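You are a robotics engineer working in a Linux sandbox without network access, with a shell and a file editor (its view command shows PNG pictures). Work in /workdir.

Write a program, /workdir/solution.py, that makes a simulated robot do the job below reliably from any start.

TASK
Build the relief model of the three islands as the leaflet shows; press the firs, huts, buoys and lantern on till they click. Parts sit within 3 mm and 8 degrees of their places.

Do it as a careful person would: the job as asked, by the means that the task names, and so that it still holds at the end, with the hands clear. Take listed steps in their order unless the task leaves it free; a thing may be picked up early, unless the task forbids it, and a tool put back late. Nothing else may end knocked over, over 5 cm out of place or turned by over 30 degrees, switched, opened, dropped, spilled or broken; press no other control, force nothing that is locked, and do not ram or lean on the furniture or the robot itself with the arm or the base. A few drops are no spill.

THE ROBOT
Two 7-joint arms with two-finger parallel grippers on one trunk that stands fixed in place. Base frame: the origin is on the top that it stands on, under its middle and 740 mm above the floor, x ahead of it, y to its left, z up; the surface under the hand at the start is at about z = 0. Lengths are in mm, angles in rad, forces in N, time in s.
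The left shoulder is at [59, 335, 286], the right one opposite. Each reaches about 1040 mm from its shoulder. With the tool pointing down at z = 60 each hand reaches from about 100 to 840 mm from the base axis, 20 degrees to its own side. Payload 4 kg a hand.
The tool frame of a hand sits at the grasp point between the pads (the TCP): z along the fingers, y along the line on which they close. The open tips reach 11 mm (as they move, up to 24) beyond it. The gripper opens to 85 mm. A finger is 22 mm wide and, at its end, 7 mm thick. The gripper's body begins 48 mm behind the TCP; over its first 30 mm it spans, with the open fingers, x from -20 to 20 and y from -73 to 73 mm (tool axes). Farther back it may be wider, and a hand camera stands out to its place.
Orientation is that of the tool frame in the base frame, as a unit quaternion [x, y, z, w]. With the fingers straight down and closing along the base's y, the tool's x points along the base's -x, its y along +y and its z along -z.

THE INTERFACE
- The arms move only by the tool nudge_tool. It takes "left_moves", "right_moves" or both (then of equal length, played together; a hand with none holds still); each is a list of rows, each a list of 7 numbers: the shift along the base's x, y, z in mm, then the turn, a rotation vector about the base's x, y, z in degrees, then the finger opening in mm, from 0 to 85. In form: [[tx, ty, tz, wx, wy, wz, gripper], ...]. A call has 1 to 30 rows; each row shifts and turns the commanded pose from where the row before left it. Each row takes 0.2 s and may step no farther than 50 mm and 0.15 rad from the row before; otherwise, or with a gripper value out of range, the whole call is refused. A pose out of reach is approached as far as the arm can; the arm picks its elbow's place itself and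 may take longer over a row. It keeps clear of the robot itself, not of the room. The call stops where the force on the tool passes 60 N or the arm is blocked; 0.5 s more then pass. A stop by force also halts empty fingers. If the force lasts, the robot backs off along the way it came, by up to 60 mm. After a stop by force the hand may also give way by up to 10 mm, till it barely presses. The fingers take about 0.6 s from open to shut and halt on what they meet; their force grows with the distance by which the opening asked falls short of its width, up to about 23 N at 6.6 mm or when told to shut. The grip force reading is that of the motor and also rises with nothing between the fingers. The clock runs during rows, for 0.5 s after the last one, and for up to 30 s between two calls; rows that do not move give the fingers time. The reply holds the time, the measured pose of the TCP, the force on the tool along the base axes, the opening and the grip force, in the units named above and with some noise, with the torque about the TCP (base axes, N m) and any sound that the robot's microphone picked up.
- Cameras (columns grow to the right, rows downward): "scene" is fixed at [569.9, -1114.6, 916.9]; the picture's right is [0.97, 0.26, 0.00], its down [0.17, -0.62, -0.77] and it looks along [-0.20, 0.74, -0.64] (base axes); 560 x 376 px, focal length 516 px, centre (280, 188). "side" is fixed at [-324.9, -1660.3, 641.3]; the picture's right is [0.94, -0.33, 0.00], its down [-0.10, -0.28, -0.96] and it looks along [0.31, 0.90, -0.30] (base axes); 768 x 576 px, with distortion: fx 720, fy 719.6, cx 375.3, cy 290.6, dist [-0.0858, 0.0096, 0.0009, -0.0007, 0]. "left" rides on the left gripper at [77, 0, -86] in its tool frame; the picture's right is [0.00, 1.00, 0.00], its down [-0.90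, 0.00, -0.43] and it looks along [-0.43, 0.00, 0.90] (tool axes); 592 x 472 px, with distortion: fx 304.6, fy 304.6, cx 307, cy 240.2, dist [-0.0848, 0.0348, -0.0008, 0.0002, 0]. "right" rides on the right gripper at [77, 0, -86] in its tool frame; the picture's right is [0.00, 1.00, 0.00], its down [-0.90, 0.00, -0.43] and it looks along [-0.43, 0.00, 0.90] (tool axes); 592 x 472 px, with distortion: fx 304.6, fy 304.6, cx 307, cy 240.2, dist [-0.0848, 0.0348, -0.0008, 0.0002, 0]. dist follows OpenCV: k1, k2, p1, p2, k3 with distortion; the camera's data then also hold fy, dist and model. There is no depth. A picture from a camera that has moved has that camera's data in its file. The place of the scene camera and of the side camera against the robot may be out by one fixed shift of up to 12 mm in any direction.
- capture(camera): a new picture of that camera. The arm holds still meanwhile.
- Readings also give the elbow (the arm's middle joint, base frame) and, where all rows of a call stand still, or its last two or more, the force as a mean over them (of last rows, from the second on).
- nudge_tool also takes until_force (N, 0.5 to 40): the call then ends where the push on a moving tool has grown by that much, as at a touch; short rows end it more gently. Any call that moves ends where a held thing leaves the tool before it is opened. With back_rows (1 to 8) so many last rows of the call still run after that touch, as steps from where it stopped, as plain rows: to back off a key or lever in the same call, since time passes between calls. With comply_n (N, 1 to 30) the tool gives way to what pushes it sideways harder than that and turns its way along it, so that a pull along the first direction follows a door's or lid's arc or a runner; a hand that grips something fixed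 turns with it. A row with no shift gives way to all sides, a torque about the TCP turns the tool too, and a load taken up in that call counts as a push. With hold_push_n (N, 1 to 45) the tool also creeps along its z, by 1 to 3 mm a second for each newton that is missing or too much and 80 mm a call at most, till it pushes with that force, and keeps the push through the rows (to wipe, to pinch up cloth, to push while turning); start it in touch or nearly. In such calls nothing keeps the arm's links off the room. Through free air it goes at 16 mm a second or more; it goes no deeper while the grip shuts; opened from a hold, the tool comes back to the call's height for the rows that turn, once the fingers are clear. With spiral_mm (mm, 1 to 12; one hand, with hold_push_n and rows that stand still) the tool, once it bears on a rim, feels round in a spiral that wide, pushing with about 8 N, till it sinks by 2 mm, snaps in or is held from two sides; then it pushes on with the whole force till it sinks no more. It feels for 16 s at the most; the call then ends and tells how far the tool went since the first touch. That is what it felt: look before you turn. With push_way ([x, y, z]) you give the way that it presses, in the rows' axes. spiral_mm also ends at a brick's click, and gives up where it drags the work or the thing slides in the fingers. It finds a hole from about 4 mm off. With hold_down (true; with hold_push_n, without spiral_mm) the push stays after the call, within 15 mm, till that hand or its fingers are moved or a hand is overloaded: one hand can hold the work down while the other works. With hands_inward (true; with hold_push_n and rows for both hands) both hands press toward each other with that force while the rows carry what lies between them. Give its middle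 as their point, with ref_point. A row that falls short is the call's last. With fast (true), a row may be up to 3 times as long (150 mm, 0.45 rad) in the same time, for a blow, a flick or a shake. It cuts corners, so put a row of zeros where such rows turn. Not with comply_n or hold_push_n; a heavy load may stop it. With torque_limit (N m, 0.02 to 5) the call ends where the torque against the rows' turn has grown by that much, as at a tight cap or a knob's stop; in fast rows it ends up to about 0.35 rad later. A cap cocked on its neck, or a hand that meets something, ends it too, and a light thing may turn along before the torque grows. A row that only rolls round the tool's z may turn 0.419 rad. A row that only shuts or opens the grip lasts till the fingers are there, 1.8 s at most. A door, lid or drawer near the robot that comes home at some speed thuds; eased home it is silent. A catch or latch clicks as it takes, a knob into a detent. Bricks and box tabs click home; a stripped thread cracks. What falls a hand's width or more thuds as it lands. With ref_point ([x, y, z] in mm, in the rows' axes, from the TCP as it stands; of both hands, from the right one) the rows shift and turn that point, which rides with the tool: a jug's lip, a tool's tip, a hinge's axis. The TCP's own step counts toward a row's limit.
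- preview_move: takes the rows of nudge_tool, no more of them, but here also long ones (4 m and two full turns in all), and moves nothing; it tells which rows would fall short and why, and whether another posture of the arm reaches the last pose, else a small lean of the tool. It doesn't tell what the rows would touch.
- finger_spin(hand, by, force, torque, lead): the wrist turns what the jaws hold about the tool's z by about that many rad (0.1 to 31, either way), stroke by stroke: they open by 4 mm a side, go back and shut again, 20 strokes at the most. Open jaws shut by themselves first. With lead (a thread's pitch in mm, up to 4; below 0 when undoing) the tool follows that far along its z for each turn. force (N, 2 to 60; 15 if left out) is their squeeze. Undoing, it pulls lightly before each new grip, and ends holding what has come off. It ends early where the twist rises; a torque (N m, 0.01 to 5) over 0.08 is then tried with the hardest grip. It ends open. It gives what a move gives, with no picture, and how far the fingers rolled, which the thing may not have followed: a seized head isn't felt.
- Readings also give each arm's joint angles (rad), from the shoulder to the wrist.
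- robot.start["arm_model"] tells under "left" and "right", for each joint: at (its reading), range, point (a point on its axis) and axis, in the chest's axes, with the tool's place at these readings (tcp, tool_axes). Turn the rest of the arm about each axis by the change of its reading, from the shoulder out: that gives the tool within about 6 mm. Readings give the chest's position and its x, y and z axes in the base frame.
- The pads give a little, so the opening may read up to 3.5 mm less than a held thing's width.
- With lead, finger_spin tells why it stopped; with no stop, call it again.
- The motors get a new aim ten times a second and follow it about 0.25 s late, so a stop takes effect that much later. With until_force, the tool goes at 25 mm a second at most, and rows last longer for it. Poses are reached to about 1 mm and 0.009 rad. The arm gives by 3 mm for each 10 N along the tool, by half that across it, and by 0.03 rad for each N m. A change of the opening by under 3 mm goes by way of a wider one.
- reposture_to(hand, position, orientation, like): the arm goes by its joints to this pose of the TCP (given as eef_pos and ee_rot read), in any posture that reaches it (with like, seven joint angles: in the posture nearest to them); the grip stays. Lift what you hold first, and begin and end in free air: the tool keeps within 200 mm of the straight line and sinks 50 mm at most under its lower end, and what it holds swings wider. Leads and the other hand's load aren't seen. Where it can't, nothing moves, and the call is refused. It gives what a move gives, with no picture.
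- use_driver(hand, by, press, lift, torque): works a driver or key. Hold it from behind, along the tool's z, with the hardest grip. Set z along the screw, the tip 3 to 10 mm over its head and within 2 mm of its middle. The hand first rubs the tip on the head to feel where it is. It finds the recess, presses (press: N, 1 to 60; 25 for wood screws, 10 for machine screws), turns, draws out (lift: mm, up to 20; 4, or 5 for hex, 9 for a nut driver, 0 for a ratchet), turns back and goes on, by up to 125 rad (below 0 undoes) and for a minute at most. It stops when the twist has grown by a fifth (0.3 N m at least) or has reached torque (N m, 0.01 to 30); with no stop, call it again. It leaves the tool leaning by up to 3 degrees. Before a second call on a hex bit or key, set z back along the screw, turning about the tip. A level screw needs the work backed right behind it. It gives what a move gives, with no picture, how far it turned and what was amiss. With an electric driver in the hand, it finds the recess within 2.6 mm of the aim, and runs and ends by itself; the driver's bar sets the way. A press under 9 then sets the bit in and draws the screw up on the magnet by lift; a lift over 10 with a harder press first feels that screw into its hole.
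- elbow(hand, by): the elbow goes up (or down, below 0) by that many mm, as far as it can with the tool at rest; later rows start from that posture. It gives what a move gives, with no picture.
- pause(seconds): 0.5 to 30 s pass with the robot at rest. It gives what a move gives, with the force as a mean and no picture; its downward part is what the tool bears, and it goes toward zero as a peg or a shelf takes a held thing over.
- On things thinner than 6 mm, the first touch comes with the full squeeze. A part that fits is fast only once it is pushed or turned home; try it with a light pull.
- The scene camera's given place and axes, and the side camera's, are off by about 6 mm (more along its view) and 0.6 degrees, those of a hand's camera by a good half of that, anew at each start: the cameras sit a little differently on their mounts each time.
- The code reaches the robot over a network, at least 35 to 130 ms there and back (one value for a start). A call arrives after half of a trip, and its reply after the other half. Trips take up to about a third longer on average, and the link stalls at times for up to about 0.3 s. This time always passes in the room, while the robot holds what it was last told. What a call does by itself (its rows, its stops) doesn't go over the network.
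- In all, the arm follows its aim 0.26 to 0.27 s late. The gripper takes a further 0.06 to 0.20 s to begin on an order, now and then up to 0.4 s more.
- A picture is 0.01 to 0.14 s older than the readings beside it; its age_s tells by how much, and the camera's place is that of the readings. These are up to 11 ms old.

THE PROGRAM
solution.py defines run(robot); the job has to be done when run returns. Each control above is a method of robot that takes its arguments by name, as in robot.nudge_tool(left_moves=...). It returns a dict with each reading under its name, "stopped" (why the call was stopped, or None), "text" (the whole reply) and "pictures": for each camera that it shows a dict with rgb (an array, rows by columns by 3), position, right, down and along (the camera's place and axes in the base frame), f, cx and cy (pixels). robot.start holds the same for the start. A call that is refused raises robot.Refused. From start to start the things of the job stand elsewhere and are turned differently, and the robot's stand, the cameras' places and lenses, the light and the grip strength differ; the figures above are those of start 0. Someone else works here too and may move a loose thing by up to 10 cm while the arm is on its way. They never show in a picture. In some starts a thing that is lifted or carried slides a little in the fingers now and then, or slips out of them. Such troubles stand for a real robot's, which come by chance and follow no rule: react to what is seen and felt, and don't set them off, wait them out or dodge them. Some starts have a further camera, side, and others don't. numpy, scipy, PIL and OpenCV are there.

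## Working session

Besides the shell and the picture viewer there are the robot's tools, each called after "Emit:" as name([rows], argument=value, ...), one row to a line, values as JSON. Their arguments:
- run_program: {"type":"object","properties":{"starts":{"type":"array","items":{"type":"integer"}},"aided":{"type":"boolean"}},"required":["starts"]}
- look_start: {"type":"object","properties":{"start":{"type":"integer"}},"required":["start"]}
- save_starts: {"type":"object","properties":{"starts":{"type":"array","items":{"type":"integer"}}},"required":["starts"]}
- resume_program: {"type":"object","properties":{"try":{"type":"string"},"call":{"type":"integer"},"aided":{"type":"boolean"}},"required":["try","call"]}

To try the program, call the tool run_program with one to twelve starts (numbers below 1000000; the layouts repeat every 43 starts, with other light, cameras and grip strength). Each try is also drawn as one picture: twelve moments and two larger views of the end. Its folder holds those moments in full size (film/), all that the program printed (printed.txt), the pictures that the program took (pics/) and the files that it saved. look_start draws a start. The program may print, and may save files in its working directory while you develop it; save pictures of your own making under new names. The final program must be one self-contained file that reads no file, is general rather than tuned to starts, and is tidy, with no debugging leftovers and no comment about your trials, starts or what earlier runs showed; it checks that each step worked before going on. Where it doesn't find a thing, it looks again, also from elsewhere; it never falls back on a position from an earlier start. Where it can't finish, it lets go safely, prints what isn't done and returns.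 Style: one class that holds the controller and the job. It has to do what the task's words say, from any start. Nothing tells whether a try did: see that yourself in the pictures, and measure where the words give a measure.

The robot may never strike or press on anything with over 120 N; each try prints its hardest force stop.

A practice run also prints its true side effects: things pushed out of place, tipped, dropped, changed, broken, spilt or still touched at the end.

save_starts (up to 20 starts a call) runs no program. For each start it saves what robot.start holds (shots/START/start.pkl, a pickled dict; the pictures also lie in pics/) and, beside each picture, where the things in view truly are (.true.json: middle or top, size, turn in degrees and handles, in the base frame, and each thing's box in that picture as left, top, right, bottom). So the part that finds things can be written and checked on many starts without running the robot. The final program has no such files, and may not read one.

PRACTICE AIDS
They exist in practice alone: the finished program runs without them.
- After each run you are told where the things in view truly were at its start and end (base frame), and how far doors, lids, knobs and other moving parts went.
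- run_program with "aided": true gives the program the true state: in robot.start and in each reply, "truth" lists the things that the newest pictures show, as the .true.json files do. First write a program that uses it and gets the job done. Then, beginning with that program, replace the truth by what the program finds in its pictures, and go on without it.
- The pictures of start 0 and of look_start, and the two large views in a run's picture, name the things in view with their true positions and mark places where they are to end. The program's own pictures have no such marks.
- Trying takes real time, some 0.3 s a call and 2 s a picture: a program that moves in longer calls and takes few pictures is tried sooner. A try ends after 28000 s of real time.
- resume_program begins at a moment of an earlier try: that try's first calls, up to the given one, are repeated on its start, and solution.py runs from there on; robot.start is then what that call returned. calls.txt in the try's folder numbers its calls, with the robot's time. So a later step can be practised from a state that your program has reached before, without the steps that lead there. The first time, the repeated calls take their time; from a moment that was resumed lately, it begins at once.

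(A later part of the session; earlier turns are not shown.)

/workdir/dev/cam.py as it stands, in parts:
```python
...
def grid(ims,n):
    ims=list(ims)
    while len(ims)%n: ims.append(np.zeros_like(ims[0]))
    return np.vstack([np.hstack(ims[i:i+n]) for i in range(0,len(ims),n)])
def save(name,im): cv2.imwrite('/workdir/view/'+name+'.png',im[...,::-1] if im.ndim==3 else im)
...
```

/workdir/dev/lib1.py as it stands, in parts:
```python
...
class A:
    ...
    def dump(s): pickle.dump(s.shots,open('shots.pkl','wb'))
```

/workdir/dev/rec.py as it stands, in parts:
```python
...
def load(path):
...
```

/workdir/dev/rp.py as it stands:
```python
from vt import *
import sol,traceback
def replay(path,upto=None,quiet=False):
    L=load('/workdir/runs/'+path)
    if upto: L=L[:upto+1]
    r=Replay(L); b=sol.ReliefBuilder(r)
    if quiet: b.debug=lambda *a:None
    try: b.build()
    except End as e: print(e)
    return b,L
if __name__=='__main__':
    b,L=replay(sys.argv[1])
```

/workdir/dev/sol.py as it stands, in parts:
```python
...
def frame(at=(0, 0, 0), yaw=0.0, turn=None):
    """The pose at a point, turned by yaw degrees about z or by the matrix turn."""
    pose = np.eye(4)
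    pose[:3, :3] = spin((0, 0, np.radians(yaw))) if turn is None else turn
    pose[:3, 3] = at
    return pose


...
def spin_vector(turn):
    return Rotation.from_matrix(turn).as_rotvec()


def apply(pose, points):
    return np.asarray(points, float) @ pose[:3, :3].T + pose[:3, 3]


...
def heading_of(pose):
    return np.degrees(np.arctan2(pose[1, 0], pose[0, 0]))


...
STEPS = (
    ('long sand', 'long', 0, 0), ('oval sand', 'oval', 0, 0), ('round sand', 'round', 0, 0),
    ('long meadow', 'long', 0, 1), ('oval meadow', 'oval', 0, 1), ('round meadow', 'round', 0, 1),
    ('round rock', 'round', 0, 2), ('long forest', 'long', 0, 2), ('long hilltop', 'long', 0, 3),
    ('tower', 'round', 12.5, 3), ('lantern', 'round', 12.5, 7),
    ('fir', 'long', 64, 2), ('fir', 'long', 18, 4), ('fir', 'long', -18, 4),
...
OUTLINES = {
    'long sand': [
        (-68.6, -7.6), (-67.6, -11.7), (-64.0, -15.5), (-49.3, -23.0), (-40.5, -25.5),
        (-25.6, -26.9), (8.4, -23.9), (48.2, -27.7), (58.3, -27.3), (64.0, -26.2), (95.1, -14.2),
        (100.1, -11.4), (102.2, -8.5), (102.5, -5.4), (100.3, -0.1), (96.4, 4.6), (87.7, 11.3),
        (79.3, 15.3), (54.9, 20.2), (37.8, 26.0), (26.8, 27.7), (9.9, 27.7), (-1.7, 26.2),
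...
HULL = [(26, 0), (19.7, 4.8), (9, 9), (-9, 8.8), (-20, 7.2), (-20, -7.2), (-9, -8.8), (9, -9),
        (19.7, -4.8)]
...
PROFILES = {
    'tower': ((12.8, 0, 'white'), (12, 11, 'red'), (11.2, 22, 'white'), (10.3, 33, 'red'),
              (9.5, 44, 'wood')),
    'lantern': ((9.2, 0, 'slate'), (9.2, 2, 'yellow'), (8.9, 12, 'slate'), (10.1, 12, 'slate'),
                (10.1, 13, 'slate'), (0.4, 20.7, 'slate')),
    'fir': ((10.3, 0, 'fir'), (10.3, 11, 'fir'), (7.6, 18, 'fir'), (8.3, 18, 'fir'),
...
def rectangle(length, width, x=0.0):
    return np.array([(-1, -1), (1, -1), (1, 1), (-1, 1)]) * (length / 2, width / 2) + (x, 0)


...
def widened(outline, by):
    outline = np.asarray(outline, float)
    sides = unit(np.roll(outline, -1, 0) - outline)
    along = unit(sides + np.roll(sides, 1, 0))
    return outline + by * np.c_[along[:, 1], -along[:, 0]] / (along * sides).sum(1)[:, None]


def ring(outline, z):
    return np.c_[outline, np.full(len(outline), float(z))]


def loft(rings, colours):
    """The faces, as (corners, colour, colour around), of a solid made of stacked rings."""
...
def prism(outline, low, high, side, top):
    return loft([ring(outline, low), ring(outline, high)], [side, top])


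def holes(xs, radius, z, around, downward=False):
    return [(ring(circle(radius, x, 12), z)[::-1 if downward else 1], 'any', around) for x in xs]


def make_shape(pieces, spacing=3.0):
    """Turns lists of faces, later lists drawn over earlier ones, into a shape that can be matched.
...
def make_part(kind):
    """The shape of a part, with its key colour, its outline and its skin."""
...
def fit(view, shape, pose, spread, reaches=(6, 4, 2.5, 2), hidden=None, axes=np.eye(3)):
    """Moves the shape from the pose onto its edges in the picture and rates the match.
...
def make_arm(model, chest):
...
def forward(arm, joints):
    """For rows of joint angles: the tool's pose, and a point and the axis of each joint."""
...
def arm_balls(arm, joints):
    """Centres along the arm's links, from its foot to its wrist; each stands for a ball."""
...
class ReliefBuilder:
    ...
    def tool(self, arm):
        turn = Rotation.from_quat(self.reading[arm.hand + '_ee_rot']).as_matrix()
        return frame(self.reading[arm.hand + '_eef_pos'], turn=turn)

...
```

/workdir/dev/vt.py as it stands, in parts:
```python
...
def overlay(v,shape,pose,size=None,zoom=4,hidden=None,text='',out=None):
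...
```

```bash
cd /workdir/dev; python3 - <<'P'
from vt import *
L=load('/workdir/runs/013_start3')
def show(a,b):
    for i in range(a,b):
        m,kw,rep=L[i]
        if m=='capture': print(i,m); continue
        h=kw.get('hand') or kw.get('camera') or ('left' if 'left_moves' in kw else 'right')
        print(i,m,h,rep.get('clock'),rep[h+'_eef_pos'],rep[h+'_width'],rep['stopped'], kw.get('position') and np.round(kw['position']))
for i,(m,kw,rep) in enumerate(L):
    if isinstance(rep,dict) and abs(rep.get('clock',0)-959.1)<.05: show(i-6,i+3); print(rep['text'])
show(33,35); print(L[34][2]['text']); print(L[133][2]['text'])
P
cat /workdir/runs/013_start3/calls.txt | sed -n 30,38p | cut -c1-250
```

```text
353 capture
354 reposture_to right 947.5 [124.8, -524.1, 56.3] 32.1 None [ 125. -525.   57.]
355 nudge_tool right 950.5 [125.2, -524.7, 28.7] 32.1 None None
356 nudge_tool right 952.2 [125.1, -524.5, 28.7] 15.9 None None
357 nudge_tool right 953.4 [125.8, -524.9, 105.5] 15.9 None None
358 reposture_to right 956.6 [235.3, -578.6, 200.5] 15.9 None [ 235. -579.  200.]
359 reposture_to right 959.1 [368.0, -412.2, 201.3] 0.0 None [ 368. -413.  201.]
360 nudge_tool right 960.4 [367.4, -412.7, 201.2] 9.8 None None
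361 nudge_tool right 962.2 [367.4, -412.7, 201.1] 85.2 None None
clock: 959.1
left_eef_pos: [61.1, 681.7, 338.6]
left_ee_rot: [-0.426, 0.905, -0.002, -0.001]
left_ft_force: [-0.1, 0.0, 0.0]
left_moment: [0.0, 0.01, 0.0]
left_width: 31.8
left_grip_force: 0.2
left_joint angles: [-1.468, 0.101, 0.115, 1.649, -0.01, 1.396, -2.436]
left_elbow: [56.3, 370.2, 704.3]
right_eef_pos: [368.0, -412.2, 201.3]
right_ee_rot: [-0.283, 0.957, -0.025, -0.065]
right_ft_force: [-0.7, 0.5, -0.6]
right_moment: [0.0, 0.0, 0.02]
right_width: 0.0
right_grip_force: 27.1
right_joint angles: [-0.065, 0.225, 0.122, 1.988, 0.089, 1.026, -2.433]
right_elbow: [154.0, -341.1, 696.2]
chest position: [-0.1, 0.1, 285.7]
chest axes: [[1.0, 0.0, 0.0], [0.0, 1.0, 0.0], [0.0, 0.0, 1.0]]
heard: thud
33 reposture_to right 99.1 [406.1, -377.5, 116.7] 53.3 None [ 407. -378.  117.]
34 reposture_to right 102.1 [387.1, -186.4, 138.6] 0.1 stopped (right hand): the held thing left the tool; the commanded pose is now the measured one [ 387. -187.  138.]
clock: 102.1
left_eef_pos: [61.4, 681.9, 338.4]
left_ee_rot: [0.908, -0.419, 0.001, -0.001]
left_ft_force: [0.5, 0.9, 0.1]
left_moment: [-0.02, 0.01, -0.01]
left_width: 85.4
left_grip_force: 0.1
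left_joint angles: [-1.491, 0.099, 0.094, 1.653, -0.012, 1.389, 2.45]
left_elbow: [60.9, 372.8, 705.7]
right_eef_pos: [387.1, -186.4, 138.6]
right_ee_rot: [0.653, 0.757, -0.003, 0.0]
right_ft_force: [0.0, -0.9, 0.3]
right_moment: [0.01, 0.04, -0.01]
right_width: 0.1
right_grip_force: 27.4
right_joint angles: [0.387, 0.358, -0.031, 2.044, 0.017, 0.745, 1.288]
right_elbow: [196.4, -276.8, 680.3]
chest position: [-0.1, 0.1, 285.7]
chest axes: [[1.0, 0.0, 0.0], [0.0, 1.0, 0.0], [0.0, 0.0, 1.0]]
stopped (right hand): the held thing left the tool; the commanded pose is now the measured one
clock: 426.5
left_eef_pos: [61.4, 681.8, 338.5]
left_ee_rot: [0.908, -0.419, 0.001, -0.001]
left_ft_force: [-0.3, -0.1, 0.1]
left_moment: [0.01, 0.01, 0.04]
left_width: 85.4
left_grip_force: 0.1
left_joint angles: [-1.485, 0.099, 0.099, 1.653, -0.014, 1.389, 2.45]
left_elbow: [57.8, 370.6, 704.4]
right_eef_pos: [181.6, 136.5, 99.5]
right_ee_rot: [0.966, -0.224, -0.129, -0.028]
right_ft_force: [0.8, 0.4, 0.1]
right_moment: [0.0, 0.01, 0.01]
right_width: 0.0
right_grip_force: 27.2
right_joint angles: [1.054, 0.653, -0.14, 1.716, -0.257, 0.785, -1.436]
right_elbow: [190.9, -114.0, 621.0]
right joints allow a turn about the tool's z of: [2.269, -5.585]
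chest position: [-0.1, 0.1, 285.7]
chest axes: [[1.0, 0.0, 0.0], [0.0, 1.0, 0.0], [0.0, 0.0, 1.0]]
stopped in row 3 (right hand): the held thing left the tool; the commanded pose is now the measured one
30 93.7 s nudge_tool
31 95.2 s nudge_tool
32 96.6 s nudge_tool
33 99.1 s reposture_to
34 102.1 s reposture_to
35 103.4 s nudge_tool
36 105.1 s nudge_tool
37 110.8 s reposture_to
38 110.9 s capture
```

```bash
cd /workdir/dev; cp sol.py sol013.py; cat > dump1.py <<'P'
from vt import *
import sol
out=[]
B=sol.ReliefBuilder
cg=B.check_grip; hs=B.height_seen
def small(v): return dict(image=np.clip(v.image,0,400).astype(np.float16),hidden=v.hidden,pose=v.pose,tool=v.tool,focal=v.focal,centre=v.centre,lens=v.lens)
def cg2(s,arm,view):
    if not getattr(arm.load,'seen',0): out.append(('grip',arm.load.kind,small(view),view.tool@arm.load.pose))
    arm.load.seen=1
    cg(s,arm,view)
def hs2(s,view,step):
    r=hs(s,view,step); out.append(('seat',step.kind,small(view),s.board@step.seat)); return r
B.check_grip=cg2; B.height_seen=hs2
from rp import replay
sol.print=lambda *a,**k:None
for r in sys.argv[2:]: replay(r,quiet=True)
pickle.dump(out,open(sys.argv[1],'wb')); print(len(out))
P
(time python3 dump1.py inhand_a.pkl 013_start0 013_start1) 2>&1 | tail -5 & (python3 dump1.py inhand_b.pkl 013_start2 013_start3) 2>&1 | tail -3; wait
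```

```text
92

real	5m7.802s
user	4m57.523s
sys	0m6.865s
68
```

```bash
cd /workdir/dev; cat > bias.py <<'P'
from vt import *
import sol
D=pickle.load(open('inhand_a.pkl','rb'))+pickle.load(open('inhand_b.pkl','rb'))
def V(d):
    v=Record(**d); v.image=v.image.astype(np.float32); return v
def test(kind,shape):
    res=[];seat=[]
    for t,k,d,pose in D:
        if k!=kind: continue
        v=V(d)
        if t=='grip':
            m=fit(v,shape,pose,(2,.5,3,1,8,3),(12,8,5,3,2),axes=v.tool[:3,:3])
            res.append([m.score,*((m.pose-pose)[:3,3]@frame(yaw=heading_of(v.tool))[:3,:3]),np.degrees(spin_vector(v.tool[:3,:3].T@m.pose[:3,:3]@pose[:3,:3].T@v.tool[:3,:3]))[1]])
        else:
            m=fit(v,shape,pose,(.3,.3,4,.5,.5 if shape.turned else 2,.5),axes=pose[:3,:3]); seat.append([m.score,(m.pose-pose)[2,3]])
    return len(res),np.mean(res,0),np.std(res,0)[[1,3,4]],np.mean(seat,0),np.std(seat,0)[1]
if __name__=='__main__':
  P0=dict(PROFILES); O0=dict(OUTLINES); H0=list(HULL)
  for kind in dict.fromkeys(s[0] for s in STEPS):
    for g in (0,.25) if 'boat' not in kind else (0,-.3):
        if kind in P0: PROFILES[kind]=tuple((r+g,z,c) for r,z,c in P0[kind])
        elif kind in O0: OUTLINES[kind]=widened(O0[kind],g)
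        else: HULL[:]=widened(H0,g)
        print(kind,g,*test(kind,make_part(kind)))
P
python3 bias.py
```

```text
long sand 0 3 [ 0.83 -0.97 -0.23  0.96  0.14] [2.03 0.02 0.2 ] [0.9  0.59] 0.3178066000631682
long sand 0.25 3 [ 0.83 -1.55 -0.24  0.44 -0.17] [2.15 0.17 0.24] [ 0.88 -0.53] 0.2177777308462801
oval sand 0 4 [0.87 0.3  0.   0.84 0.  ] [0.19 0.14 0.05] [0.92 0.52] 0.21648583618776215
oval sand 0.25 4 [ 0.87 -0.16  0.01  0.09 -0.23] [0.21 0.12 0.04] [ 0.92 -0.77] 0.18303862927460543
round sand 0 4 [ 0.88  0.16 -0.06  1.05  0.03] [0.72 0.56 0.16] [0.92 0.69] 0.6739407392112874
round sand 0.25 4 [ 0.87 -0.27 -0.05  0.27 -0.11] [1.02 0.47 0.29] [ 0.92 -0.79] 0.2836130318082098
long meadow 0 3 [ 0.8   0.84 -0.39  1.54  0.59] [0.07 0.01 0.26] [0.78 2.16] 0.22507946000361734
long meadow 0.25 3 [ 0.83  0.41 -0.44  1.05  0.29] [0.1  0.05 0.2 ] [0.79 1.1 ] 0.1807049809032368
oval meadow 0 4 [ 0.86 -1.06  0.03  0.94 -0.36] [0.76 0.64 0.98] [0.84 0.61] 0.2587685713602282
oval meadow 0.25 4 [ 0.87 -1.87  0.06 -0.06 -0.7 ] [0.84 0.53 0.91] [ 0.83 -0.23] 0.3481619335576333
round meadow 0 5 [ 0.88  0.6  -0.4   1.45  0.77] [0.22 0.33 0.34] [0.76 0.78] 0.47435819583536604
round meadow 0.25 5 [ 0.87  0.25 -0.42  0.57  0.53] [0.21 0.31 0.33] [0.75 0.36] 1.0184498134198343
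round rock 0 6 [ 0.85  0.57 -0.14  1.61  0.6 ] [0.29 0.19 0.17] [ 0.82 -1.  ] 0.5697647040070983
round rock 0.25 6 [ 0.86 -0.07 -0.13  0.65  0.49] [0.41 0.15 0.11] [ 0.79 -2.2 ] 0.9695216337760514
long forest 0 3 [0.83 0.89 0.17 0.46 0.24] [1.84 0.23 0.03] [0.75 0.48] 0.5505967159264277
long forest 0.25 3 [ 0.82  0.23  0.2  -0.46  0.01] [1.89 0.25 0.04] [0.73 0.02] 0.9916522713930698
long hilltop 0 4 [ 0.86  0.71 -0.35  1.41  0.34] [0.39 0.55 0.4 ] [ 0.76 -0.82] 0.32961083413968606
long hilltop 0.25 4 [ 0.82 -0.07 -0.34  0.36  0.07] [0.42 0.53 0.44] [ 0.71 -1.19] 0.3135640205430218
tower 0 3 [ 0.85  0.12 -0.26  1.32 -0.13] [0.39 0.47 0.71] [0.86 0.4 ] 0.315472809403402
tower 0.25 3 [ 0.83 -0.53 -0.27  0.72  0.26] [0.5  0.8  0.91] [0.83 0.11] 0.1501409316602902
lantern 0 3 [ 0.75  0.43 -0.18  1.54  0.34] [0.25 0.27 0.48] [0.93 2.1 ] 0.21671846469792114
lantern 0.25 3 [ 0.74 -0.26 -0.21  0.35  1.4 ] [0.5  0.44 0.56] [0.91 1.3 ] 0.2127229986645441
fir 0 18 [ 0.85  1.31 -0.13  2.59 -1.25] [0.47 0.57 0.42] [0.82 1.71] 0.30817746443055577
fir 0.25 18 [ 0.89  0.12 -0.12  0.95 -1.2 ] [0.48 0.52 0.46] [0.82 1.01] 0.3054083824035247
hut 0 10 [ 0.89  1.25 -0.31  1.72  1.05] [0.43 0.35 0.18] [0.8 1.7] 0.15695961858991658
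hut 0.25 10 [ 0.89  0.05 -0.31  0.07  1.2 ] [0.43 0.29 0.24] [0.82 1.22] 0.22995733868705492
yellow buoy 0 13 [ 0.78  1.79 -0.32  3.04  0.03] [0.27 0.5  0.61] [0.79 1.35] 0.3228693275234182
yellow buoy 0.25 13 [ 0.82  0.58 -0.37  1.5   0.36] [0.39 0.64 1.03] [0.87 1.1 ] 0.30841625067763
red buoy 0 10 [ 0.79  1.49 -0.1   2.71  0.58] [0.24 0.73 0.86] [0.66 1.14] 0.3262454449121641
red buoy 0.25 10 [ 0.83  0.95 -0.1   2.48 -1.62] [0.3  0.41 0.41] [0.76 0.81] 0.250876589691174
purple boat 0 4 [ 0.68 -2.55 -0.16 -1.11 -1.21] [0.4  0.09 1.16] [ 0.77 -0.56] 0.046468588841532675
purple boat -0.3 4 [ 0.68 -1.2  -0.17 -0.1  -0.71] [0.3  0.25 0.57] [ 0.72 -0.35] 0.0445915425579708
orange boat 0 3 [ 0.71 -1.48 -0.04 -1.34 -0.29] [1.58 0.7  0.95] [ 0.87 -0.39] 0.4620813395101251
orange boat -0.3 3 [ 0.7  -0.92 -0.04 -0.31 -0.38] [1.39 0.87 0.58] [0.8  0.28] 0.8374738005511952
```

```bash
cd /workdir/dev; cat > t.py <<'P'
from bias import *
ims=[]
for t,k,d,pose in D:
    if 'boat' in k and t=='grip' and len(ims)<4:
        v=V(d); ims.append(overlay(v,make_part(k),pose,out=380))
for t,k,d,pose in D:
    if k in('red buoy',) and t=='grip' and len(ims)<6:
        v=V(d); ims.append(overlay(v,make_part(k),pose,out=380))
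save(grid(ims,3),'t')
P
python3 t.py; ls -t ../view | head -2
```

```text
a.png
pics.pngTraceback (most recent call last):
  File "/workdir/dev/t.py", line 9, in <module>
    save(grid(ims,3),'t')
    ~~~~^^^^^^^^^^^^^^^^^
  File "/workdir/dev/cam.py", line 39, in save
    def save(name,im): cv2.imwrite('/workdir/view/'+name+'.png',im[...,::-1] if im.ndim==3 else im)
                                   ~~~~~~~~~~~~~~~~^~~~~
numpy._core._exceptions._UFuncNoLoopError: ufunc 'add' did not contain a loop with signature matching types (dtype('<U14'), dtype('uint8')) -> None
```

```bash
cd /workdir/dev; sed -i "s/save(grid(ims,3),'t')/save('t',grid(ims,3))/" t.py; python3 t.py
```

```text
(no output)
```

View /workdir/view/t.png

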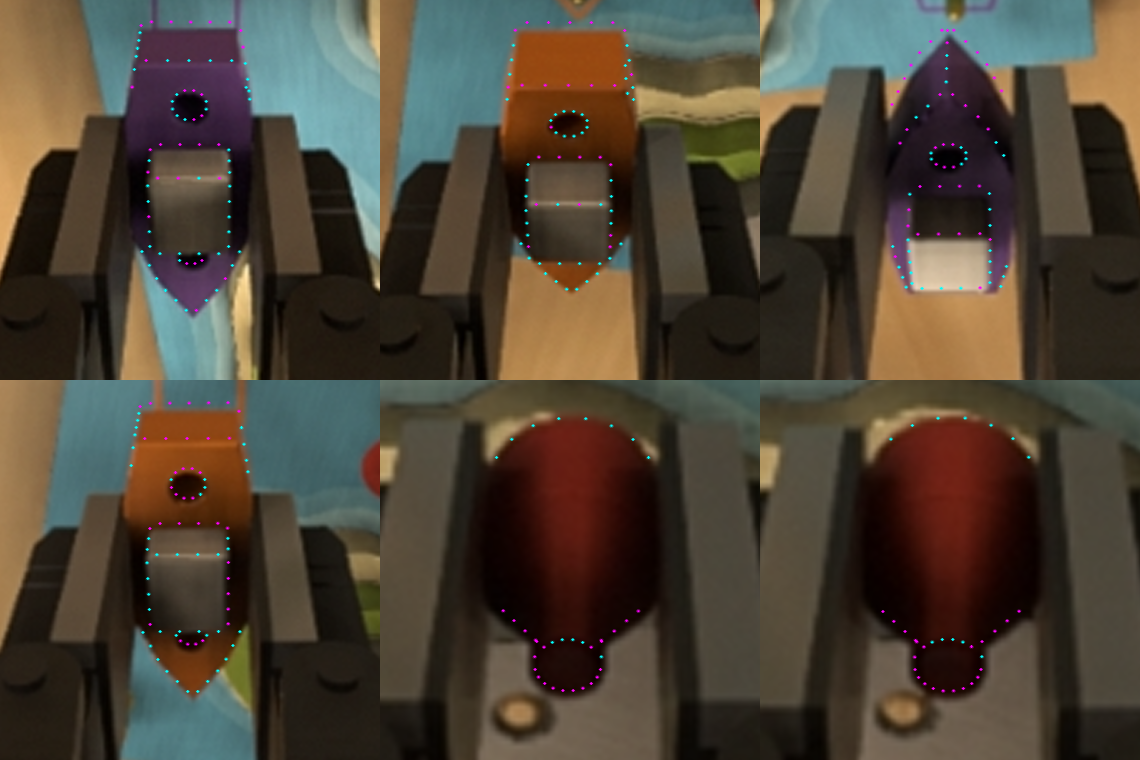

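```bash
cd /workdir/dev; cat > refit.py <<'P'
from bias import *
def boat(p,key):
    bow,mx,mw,w1,w2,st,sw,taper,c0,c1,cw,ch,hh=p
    o=np.array([(bow,0),(mx,mw),(9,w1),(-9,w2),(st,sw),(st,-sw),(-9,-w2),(9,-w1),(mx,-mw)])
    cabin=rectangle(c1-c0,cw,(c0+c1)/2)
    s=make_shape([loft([ring(widened(o,-taper),0),ring(o,hh)],[key,key]),holes([-13,13],2.5,hh,key),prism(cabin,hh,ch,'white','white')]); s.turned=False; return s
def turned(p,kind):
    P=PROFILES[kind]; n=len(P); keep=P
    z=[0]+list(p[n:]); 
    for i in range(1,n):
        if P[i][1]==P[i-1][1]: z[i]=z[i-1]
    PROFILES[kind]=tuple((max(r,.3),zz,c) for r,zz,(_,_,c) in zip(p[:n],z,P)); s=make_part(kind); s.prof=PROFILES[kind]; PROFILES[kind]=keep; return s
def views(kinds,n=10):
    out=[]
    for tt in ('grip','seat'):
        l=[(k,V(d),pose) for t,k,d,pose in D if k in kinds and t==tt]; out+=l[::max(1,len(l)//(n//2))][:n//2+1]
    return out
def opt(p,mk,vs):
    p=np.array(p,float); p0=p.copy()
    def f(p):
        sh={k:mk(p,k) for k in {k for k,_,_ in vs}}
        return np.mean([fit(v,sh[k],pose,(1,1,.01,.01,.01,.01 if sh[k].turned else 2),(3,2)).score for k,v,pose in vs])-.002*((p-p0)**2).sum()
    best=f(p); print('start',best)
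    for st in (.5,.3,.15):
        for i in range(len(p)):
            for sg in (1,-1):
                imp=False
                while True:
                    q=p.copy(); q[i]+=sg*st; s=f(q)
                    if s>best+.001: best,p,imp=s,q,True
                    else: break
                if imp: break
    print(best,p); return p
if sys.argv[1]=='a':
    p=opt([25.5,19.7,4.6,9,8.8,-19.3,7.2,0,-6.3,6.3,11,20,12],lambda p,k:boat(p,k.split()[0]),views(['purple boat','orange boat']))
    for k in ('purple boat','orange boat'): print(test(k,boat(p,k.split()[0])))
for kinds in {'a':[['yellow buoy','red buoy'],['tower']],'b':[['fir'],['hut'],['lantern']]}[sys.argv[1]]:
    P=PROFILES[kinds[0]]
    p=opt([r+.3 for r,_,_ in P]+[z for _,z,_ in P[1:]],turned,views(kinds))
    for k in kinds: s=turned(p,k); print(k,[(round(float(r),1),round(float(z),1)) for r,z,c in s.prof],test(k,s))
P
python3 refit.py a > a.txt 2>&1 & python3 refit.py b > b.txt 2>&1; wait; cat a.txt b.txt
```

```text
start 0.7535418290162218
0.7937547605870607 [ 25.65  19.2    4.9    9.     9.   -19.6    7.35   0.3   -6.3    5.8   10.7   20.    12.  ]
(4, array([ 0.79, -0.84, -0.21,  0.15, -0.5 ]), array([0.56, 0.49, 0.68]), array([ 0.76, -0.45]), np.float64(0.16887823928739876))
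(3, array([ 0.79, -0.15, -0.13,  0.48,  0.24]), array([1.1 , 0.92, 0.67]), array([0.9 , 0.46]), np.float64(0.6096430996523073))
start 0.7782657564364354
0.8252872391070959 [ 8.6   8.1   2.9   2.9  11.   20.15 24.  ]
yellow buoy [(8.6, 0.0), (8.1, 11.0), (2.9, 20.1), (2.9, 24.0)] (13, array([ 0.82, -0.86, -0.37,  0.31, -0.72]), array([0.44, 0.49, 0.8 ]), array([0.86, 1.03]), np.float64(0.3561761544534987))
red buoy [(8.6, 0.0), (8.1, 11.0), (2.9, 20.1), (2.9, 24.0)] (10, array([ 0.83, -0.66, -0.05,  0.74, -1.94]), array([0.25, 0.22, 0.31]), array([0.8 , 0.83]), np.float64(0.29667236009162323))
start 0.659626351724747
0.7694135951910607 [13.1  11.85 11.2  10.1   9.45 11.   22.   33.3  44.65]
tower [(13.1, 0.0), (11.8, 11.0), (11.2, 22.0), (10.1, 33.3), (9.5, 44.6)] (3, array([ 0.85, -1.09, -0.27,  0.47, -0.57]), array([0.46, 0.43, 0.31]), array([ 0.84, -0.09]), np.float64(0.36134419850432536))
start 0.7477204906754461
0.849840412212299 [10.6  10.3   8.4   8.6   5.2   5.4   0.2  10.5  18.   18.   27.15 27.   37.4 ]
fir [(10.6, 0.0), (10.3, 10.5), (8.4, 18.0), (8.6, 18.0), (5.2, 27.1), (5.4, 27.1), (0.3, 37.4)] (18, array([ 0.89, -0.33, -0.12, -0.  ,  0.17]), array([0.41, 0.47, 1.2 ]), array([0.88, 0.76]), np.float64(0.08088904146761532))
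start 0.8064995467073719
0.8448413026150344 [11.5  11.5  12.5  13.3   1.15 11.7  12.   13.   26.6 ]
hut [(11.5, 0.0), (11.5, 11.7), (12.5, 11.7), (13.3, 13.0), (1.1, 26.6)] (10, array([ 0.9 ,  0.64, -0.31,  0.68,  0.36]), array([0.41, 0.32, 0.14]), array([0.82, 1.01]), np.float64(0.1836257030622225))
start 0.8074401177768068
0.8830585414049893 [ 9.15  9.5   9.2  10.6  10.1   0.7   2.   12.   12.   12.85 20.7 ]
lantern [(9.2, 0.0), (9.5, 2.0), (9.2, 12.0), (10.6, 12.0), (10.1, 12.8), (0.7, 20.7)] (3, array([ 0.81, -0.56, -0.19,  0.51,  0.93]), array([0.49, 0.4 , 0.69]), array([0.94, 1.55]), np.float64(0.1442348074248422))
```

```bash
cd /workdir/dev; cat > t.py <<'P'
from vt import *
import pickle
def light(path):
    out=[]
    with open(path+'/log.pkl','rb') as f:
        while True:
            try: m,kw,rep=pickle.load(f)
            except Exception: break
            if isinstance(rep,dict): rep.pop('pictures',None)
            out.append((m,kw,rep))
    return out
res=[]
for r in ('013_start0','013_start1','013_start2','013_start3'):
    L=light('/workdir/runs/'+r); st=L[0][2]
    A={h:make_arm(st['arm_model'][h],np.array(st['chest position'])) for h in('left','right')}
    last=st
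    for i,(m,kw,rep) in enumerate(L):
        if m=='reposture_to':
            h=kw['hand']; o='left' if h=='right' else 'right'
            q=np.array(kw['like']); T=forward(A[h],q)[0][0]
            ob=arm_balls(A[o],np.array(last[o+'_joint angles']))[0]
            mb=arm_balls(A[h],q)[0]
            d=lambda P:np.linalg.norm(np.atleast_2d(P)[:,None]-ob,axis=2).min()
            res.append((min(d(mb),d(apply(T,(77,0,-100)))),d(mb[:24]),d(mb[24:]),d(apply(T,(77,0,-100))),d(T[:3,3]),isinstance(rep,str),r,i))
        if isinstance(rep,dict) and 'clock' in rep: last=rep
for x in sorted(res)[:14]: print(np.round(x[:5]),x[5:])
print([ (np.round(x[:5]),x[6:]) for x in res if x[5]])
P
python3 t.py
```

```text
[ 89. 178. 132.  89. 112.] (True, '013_start2', 386)
[ 95. 231. 170.  95. 142.] (False, '013_start0', 128)
[ 95. 232. 171.  95. 142.] (False, '013_start0', 130)
[103. 187. 178. 103. 178.] (False, '013_start0', 256)
[104. 188. 180. 104. 180.] (False, '013_start0', 258)
[106. 145. 138. 106. 138.] (False, '013_start1', 248)
[107. 146. 139. 107. 139.] (False, '013_start1', 250)
[107. 184. 172. 107. 172.] (False, '013_start0', 417)
[107. 184. 172. 107. 172.] (False, '013_start0', 419)
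[108. 134. 129. 108. 129.] (True, '013_start3', 264)
[115. 234. 169. 115. 136.] (False, '013_start1', 21)
[120. 182. 140. 120. 128.] (False, '013_start1', 57)
[120. 182. 140. 120. 128.] (False, '013_start1', 59)
[128. 136. 128. 205. 132.] (False, '013_start3', 303)
[(array([138., 229., 138., 195.,  93.]), ('013_start0', 224)), (array([ 89., 178., 132.,  89., 112.]), ('013_start2', 386)), (array([108., 134., 129., 108., 129.]), ('013_start3', 264))]
```

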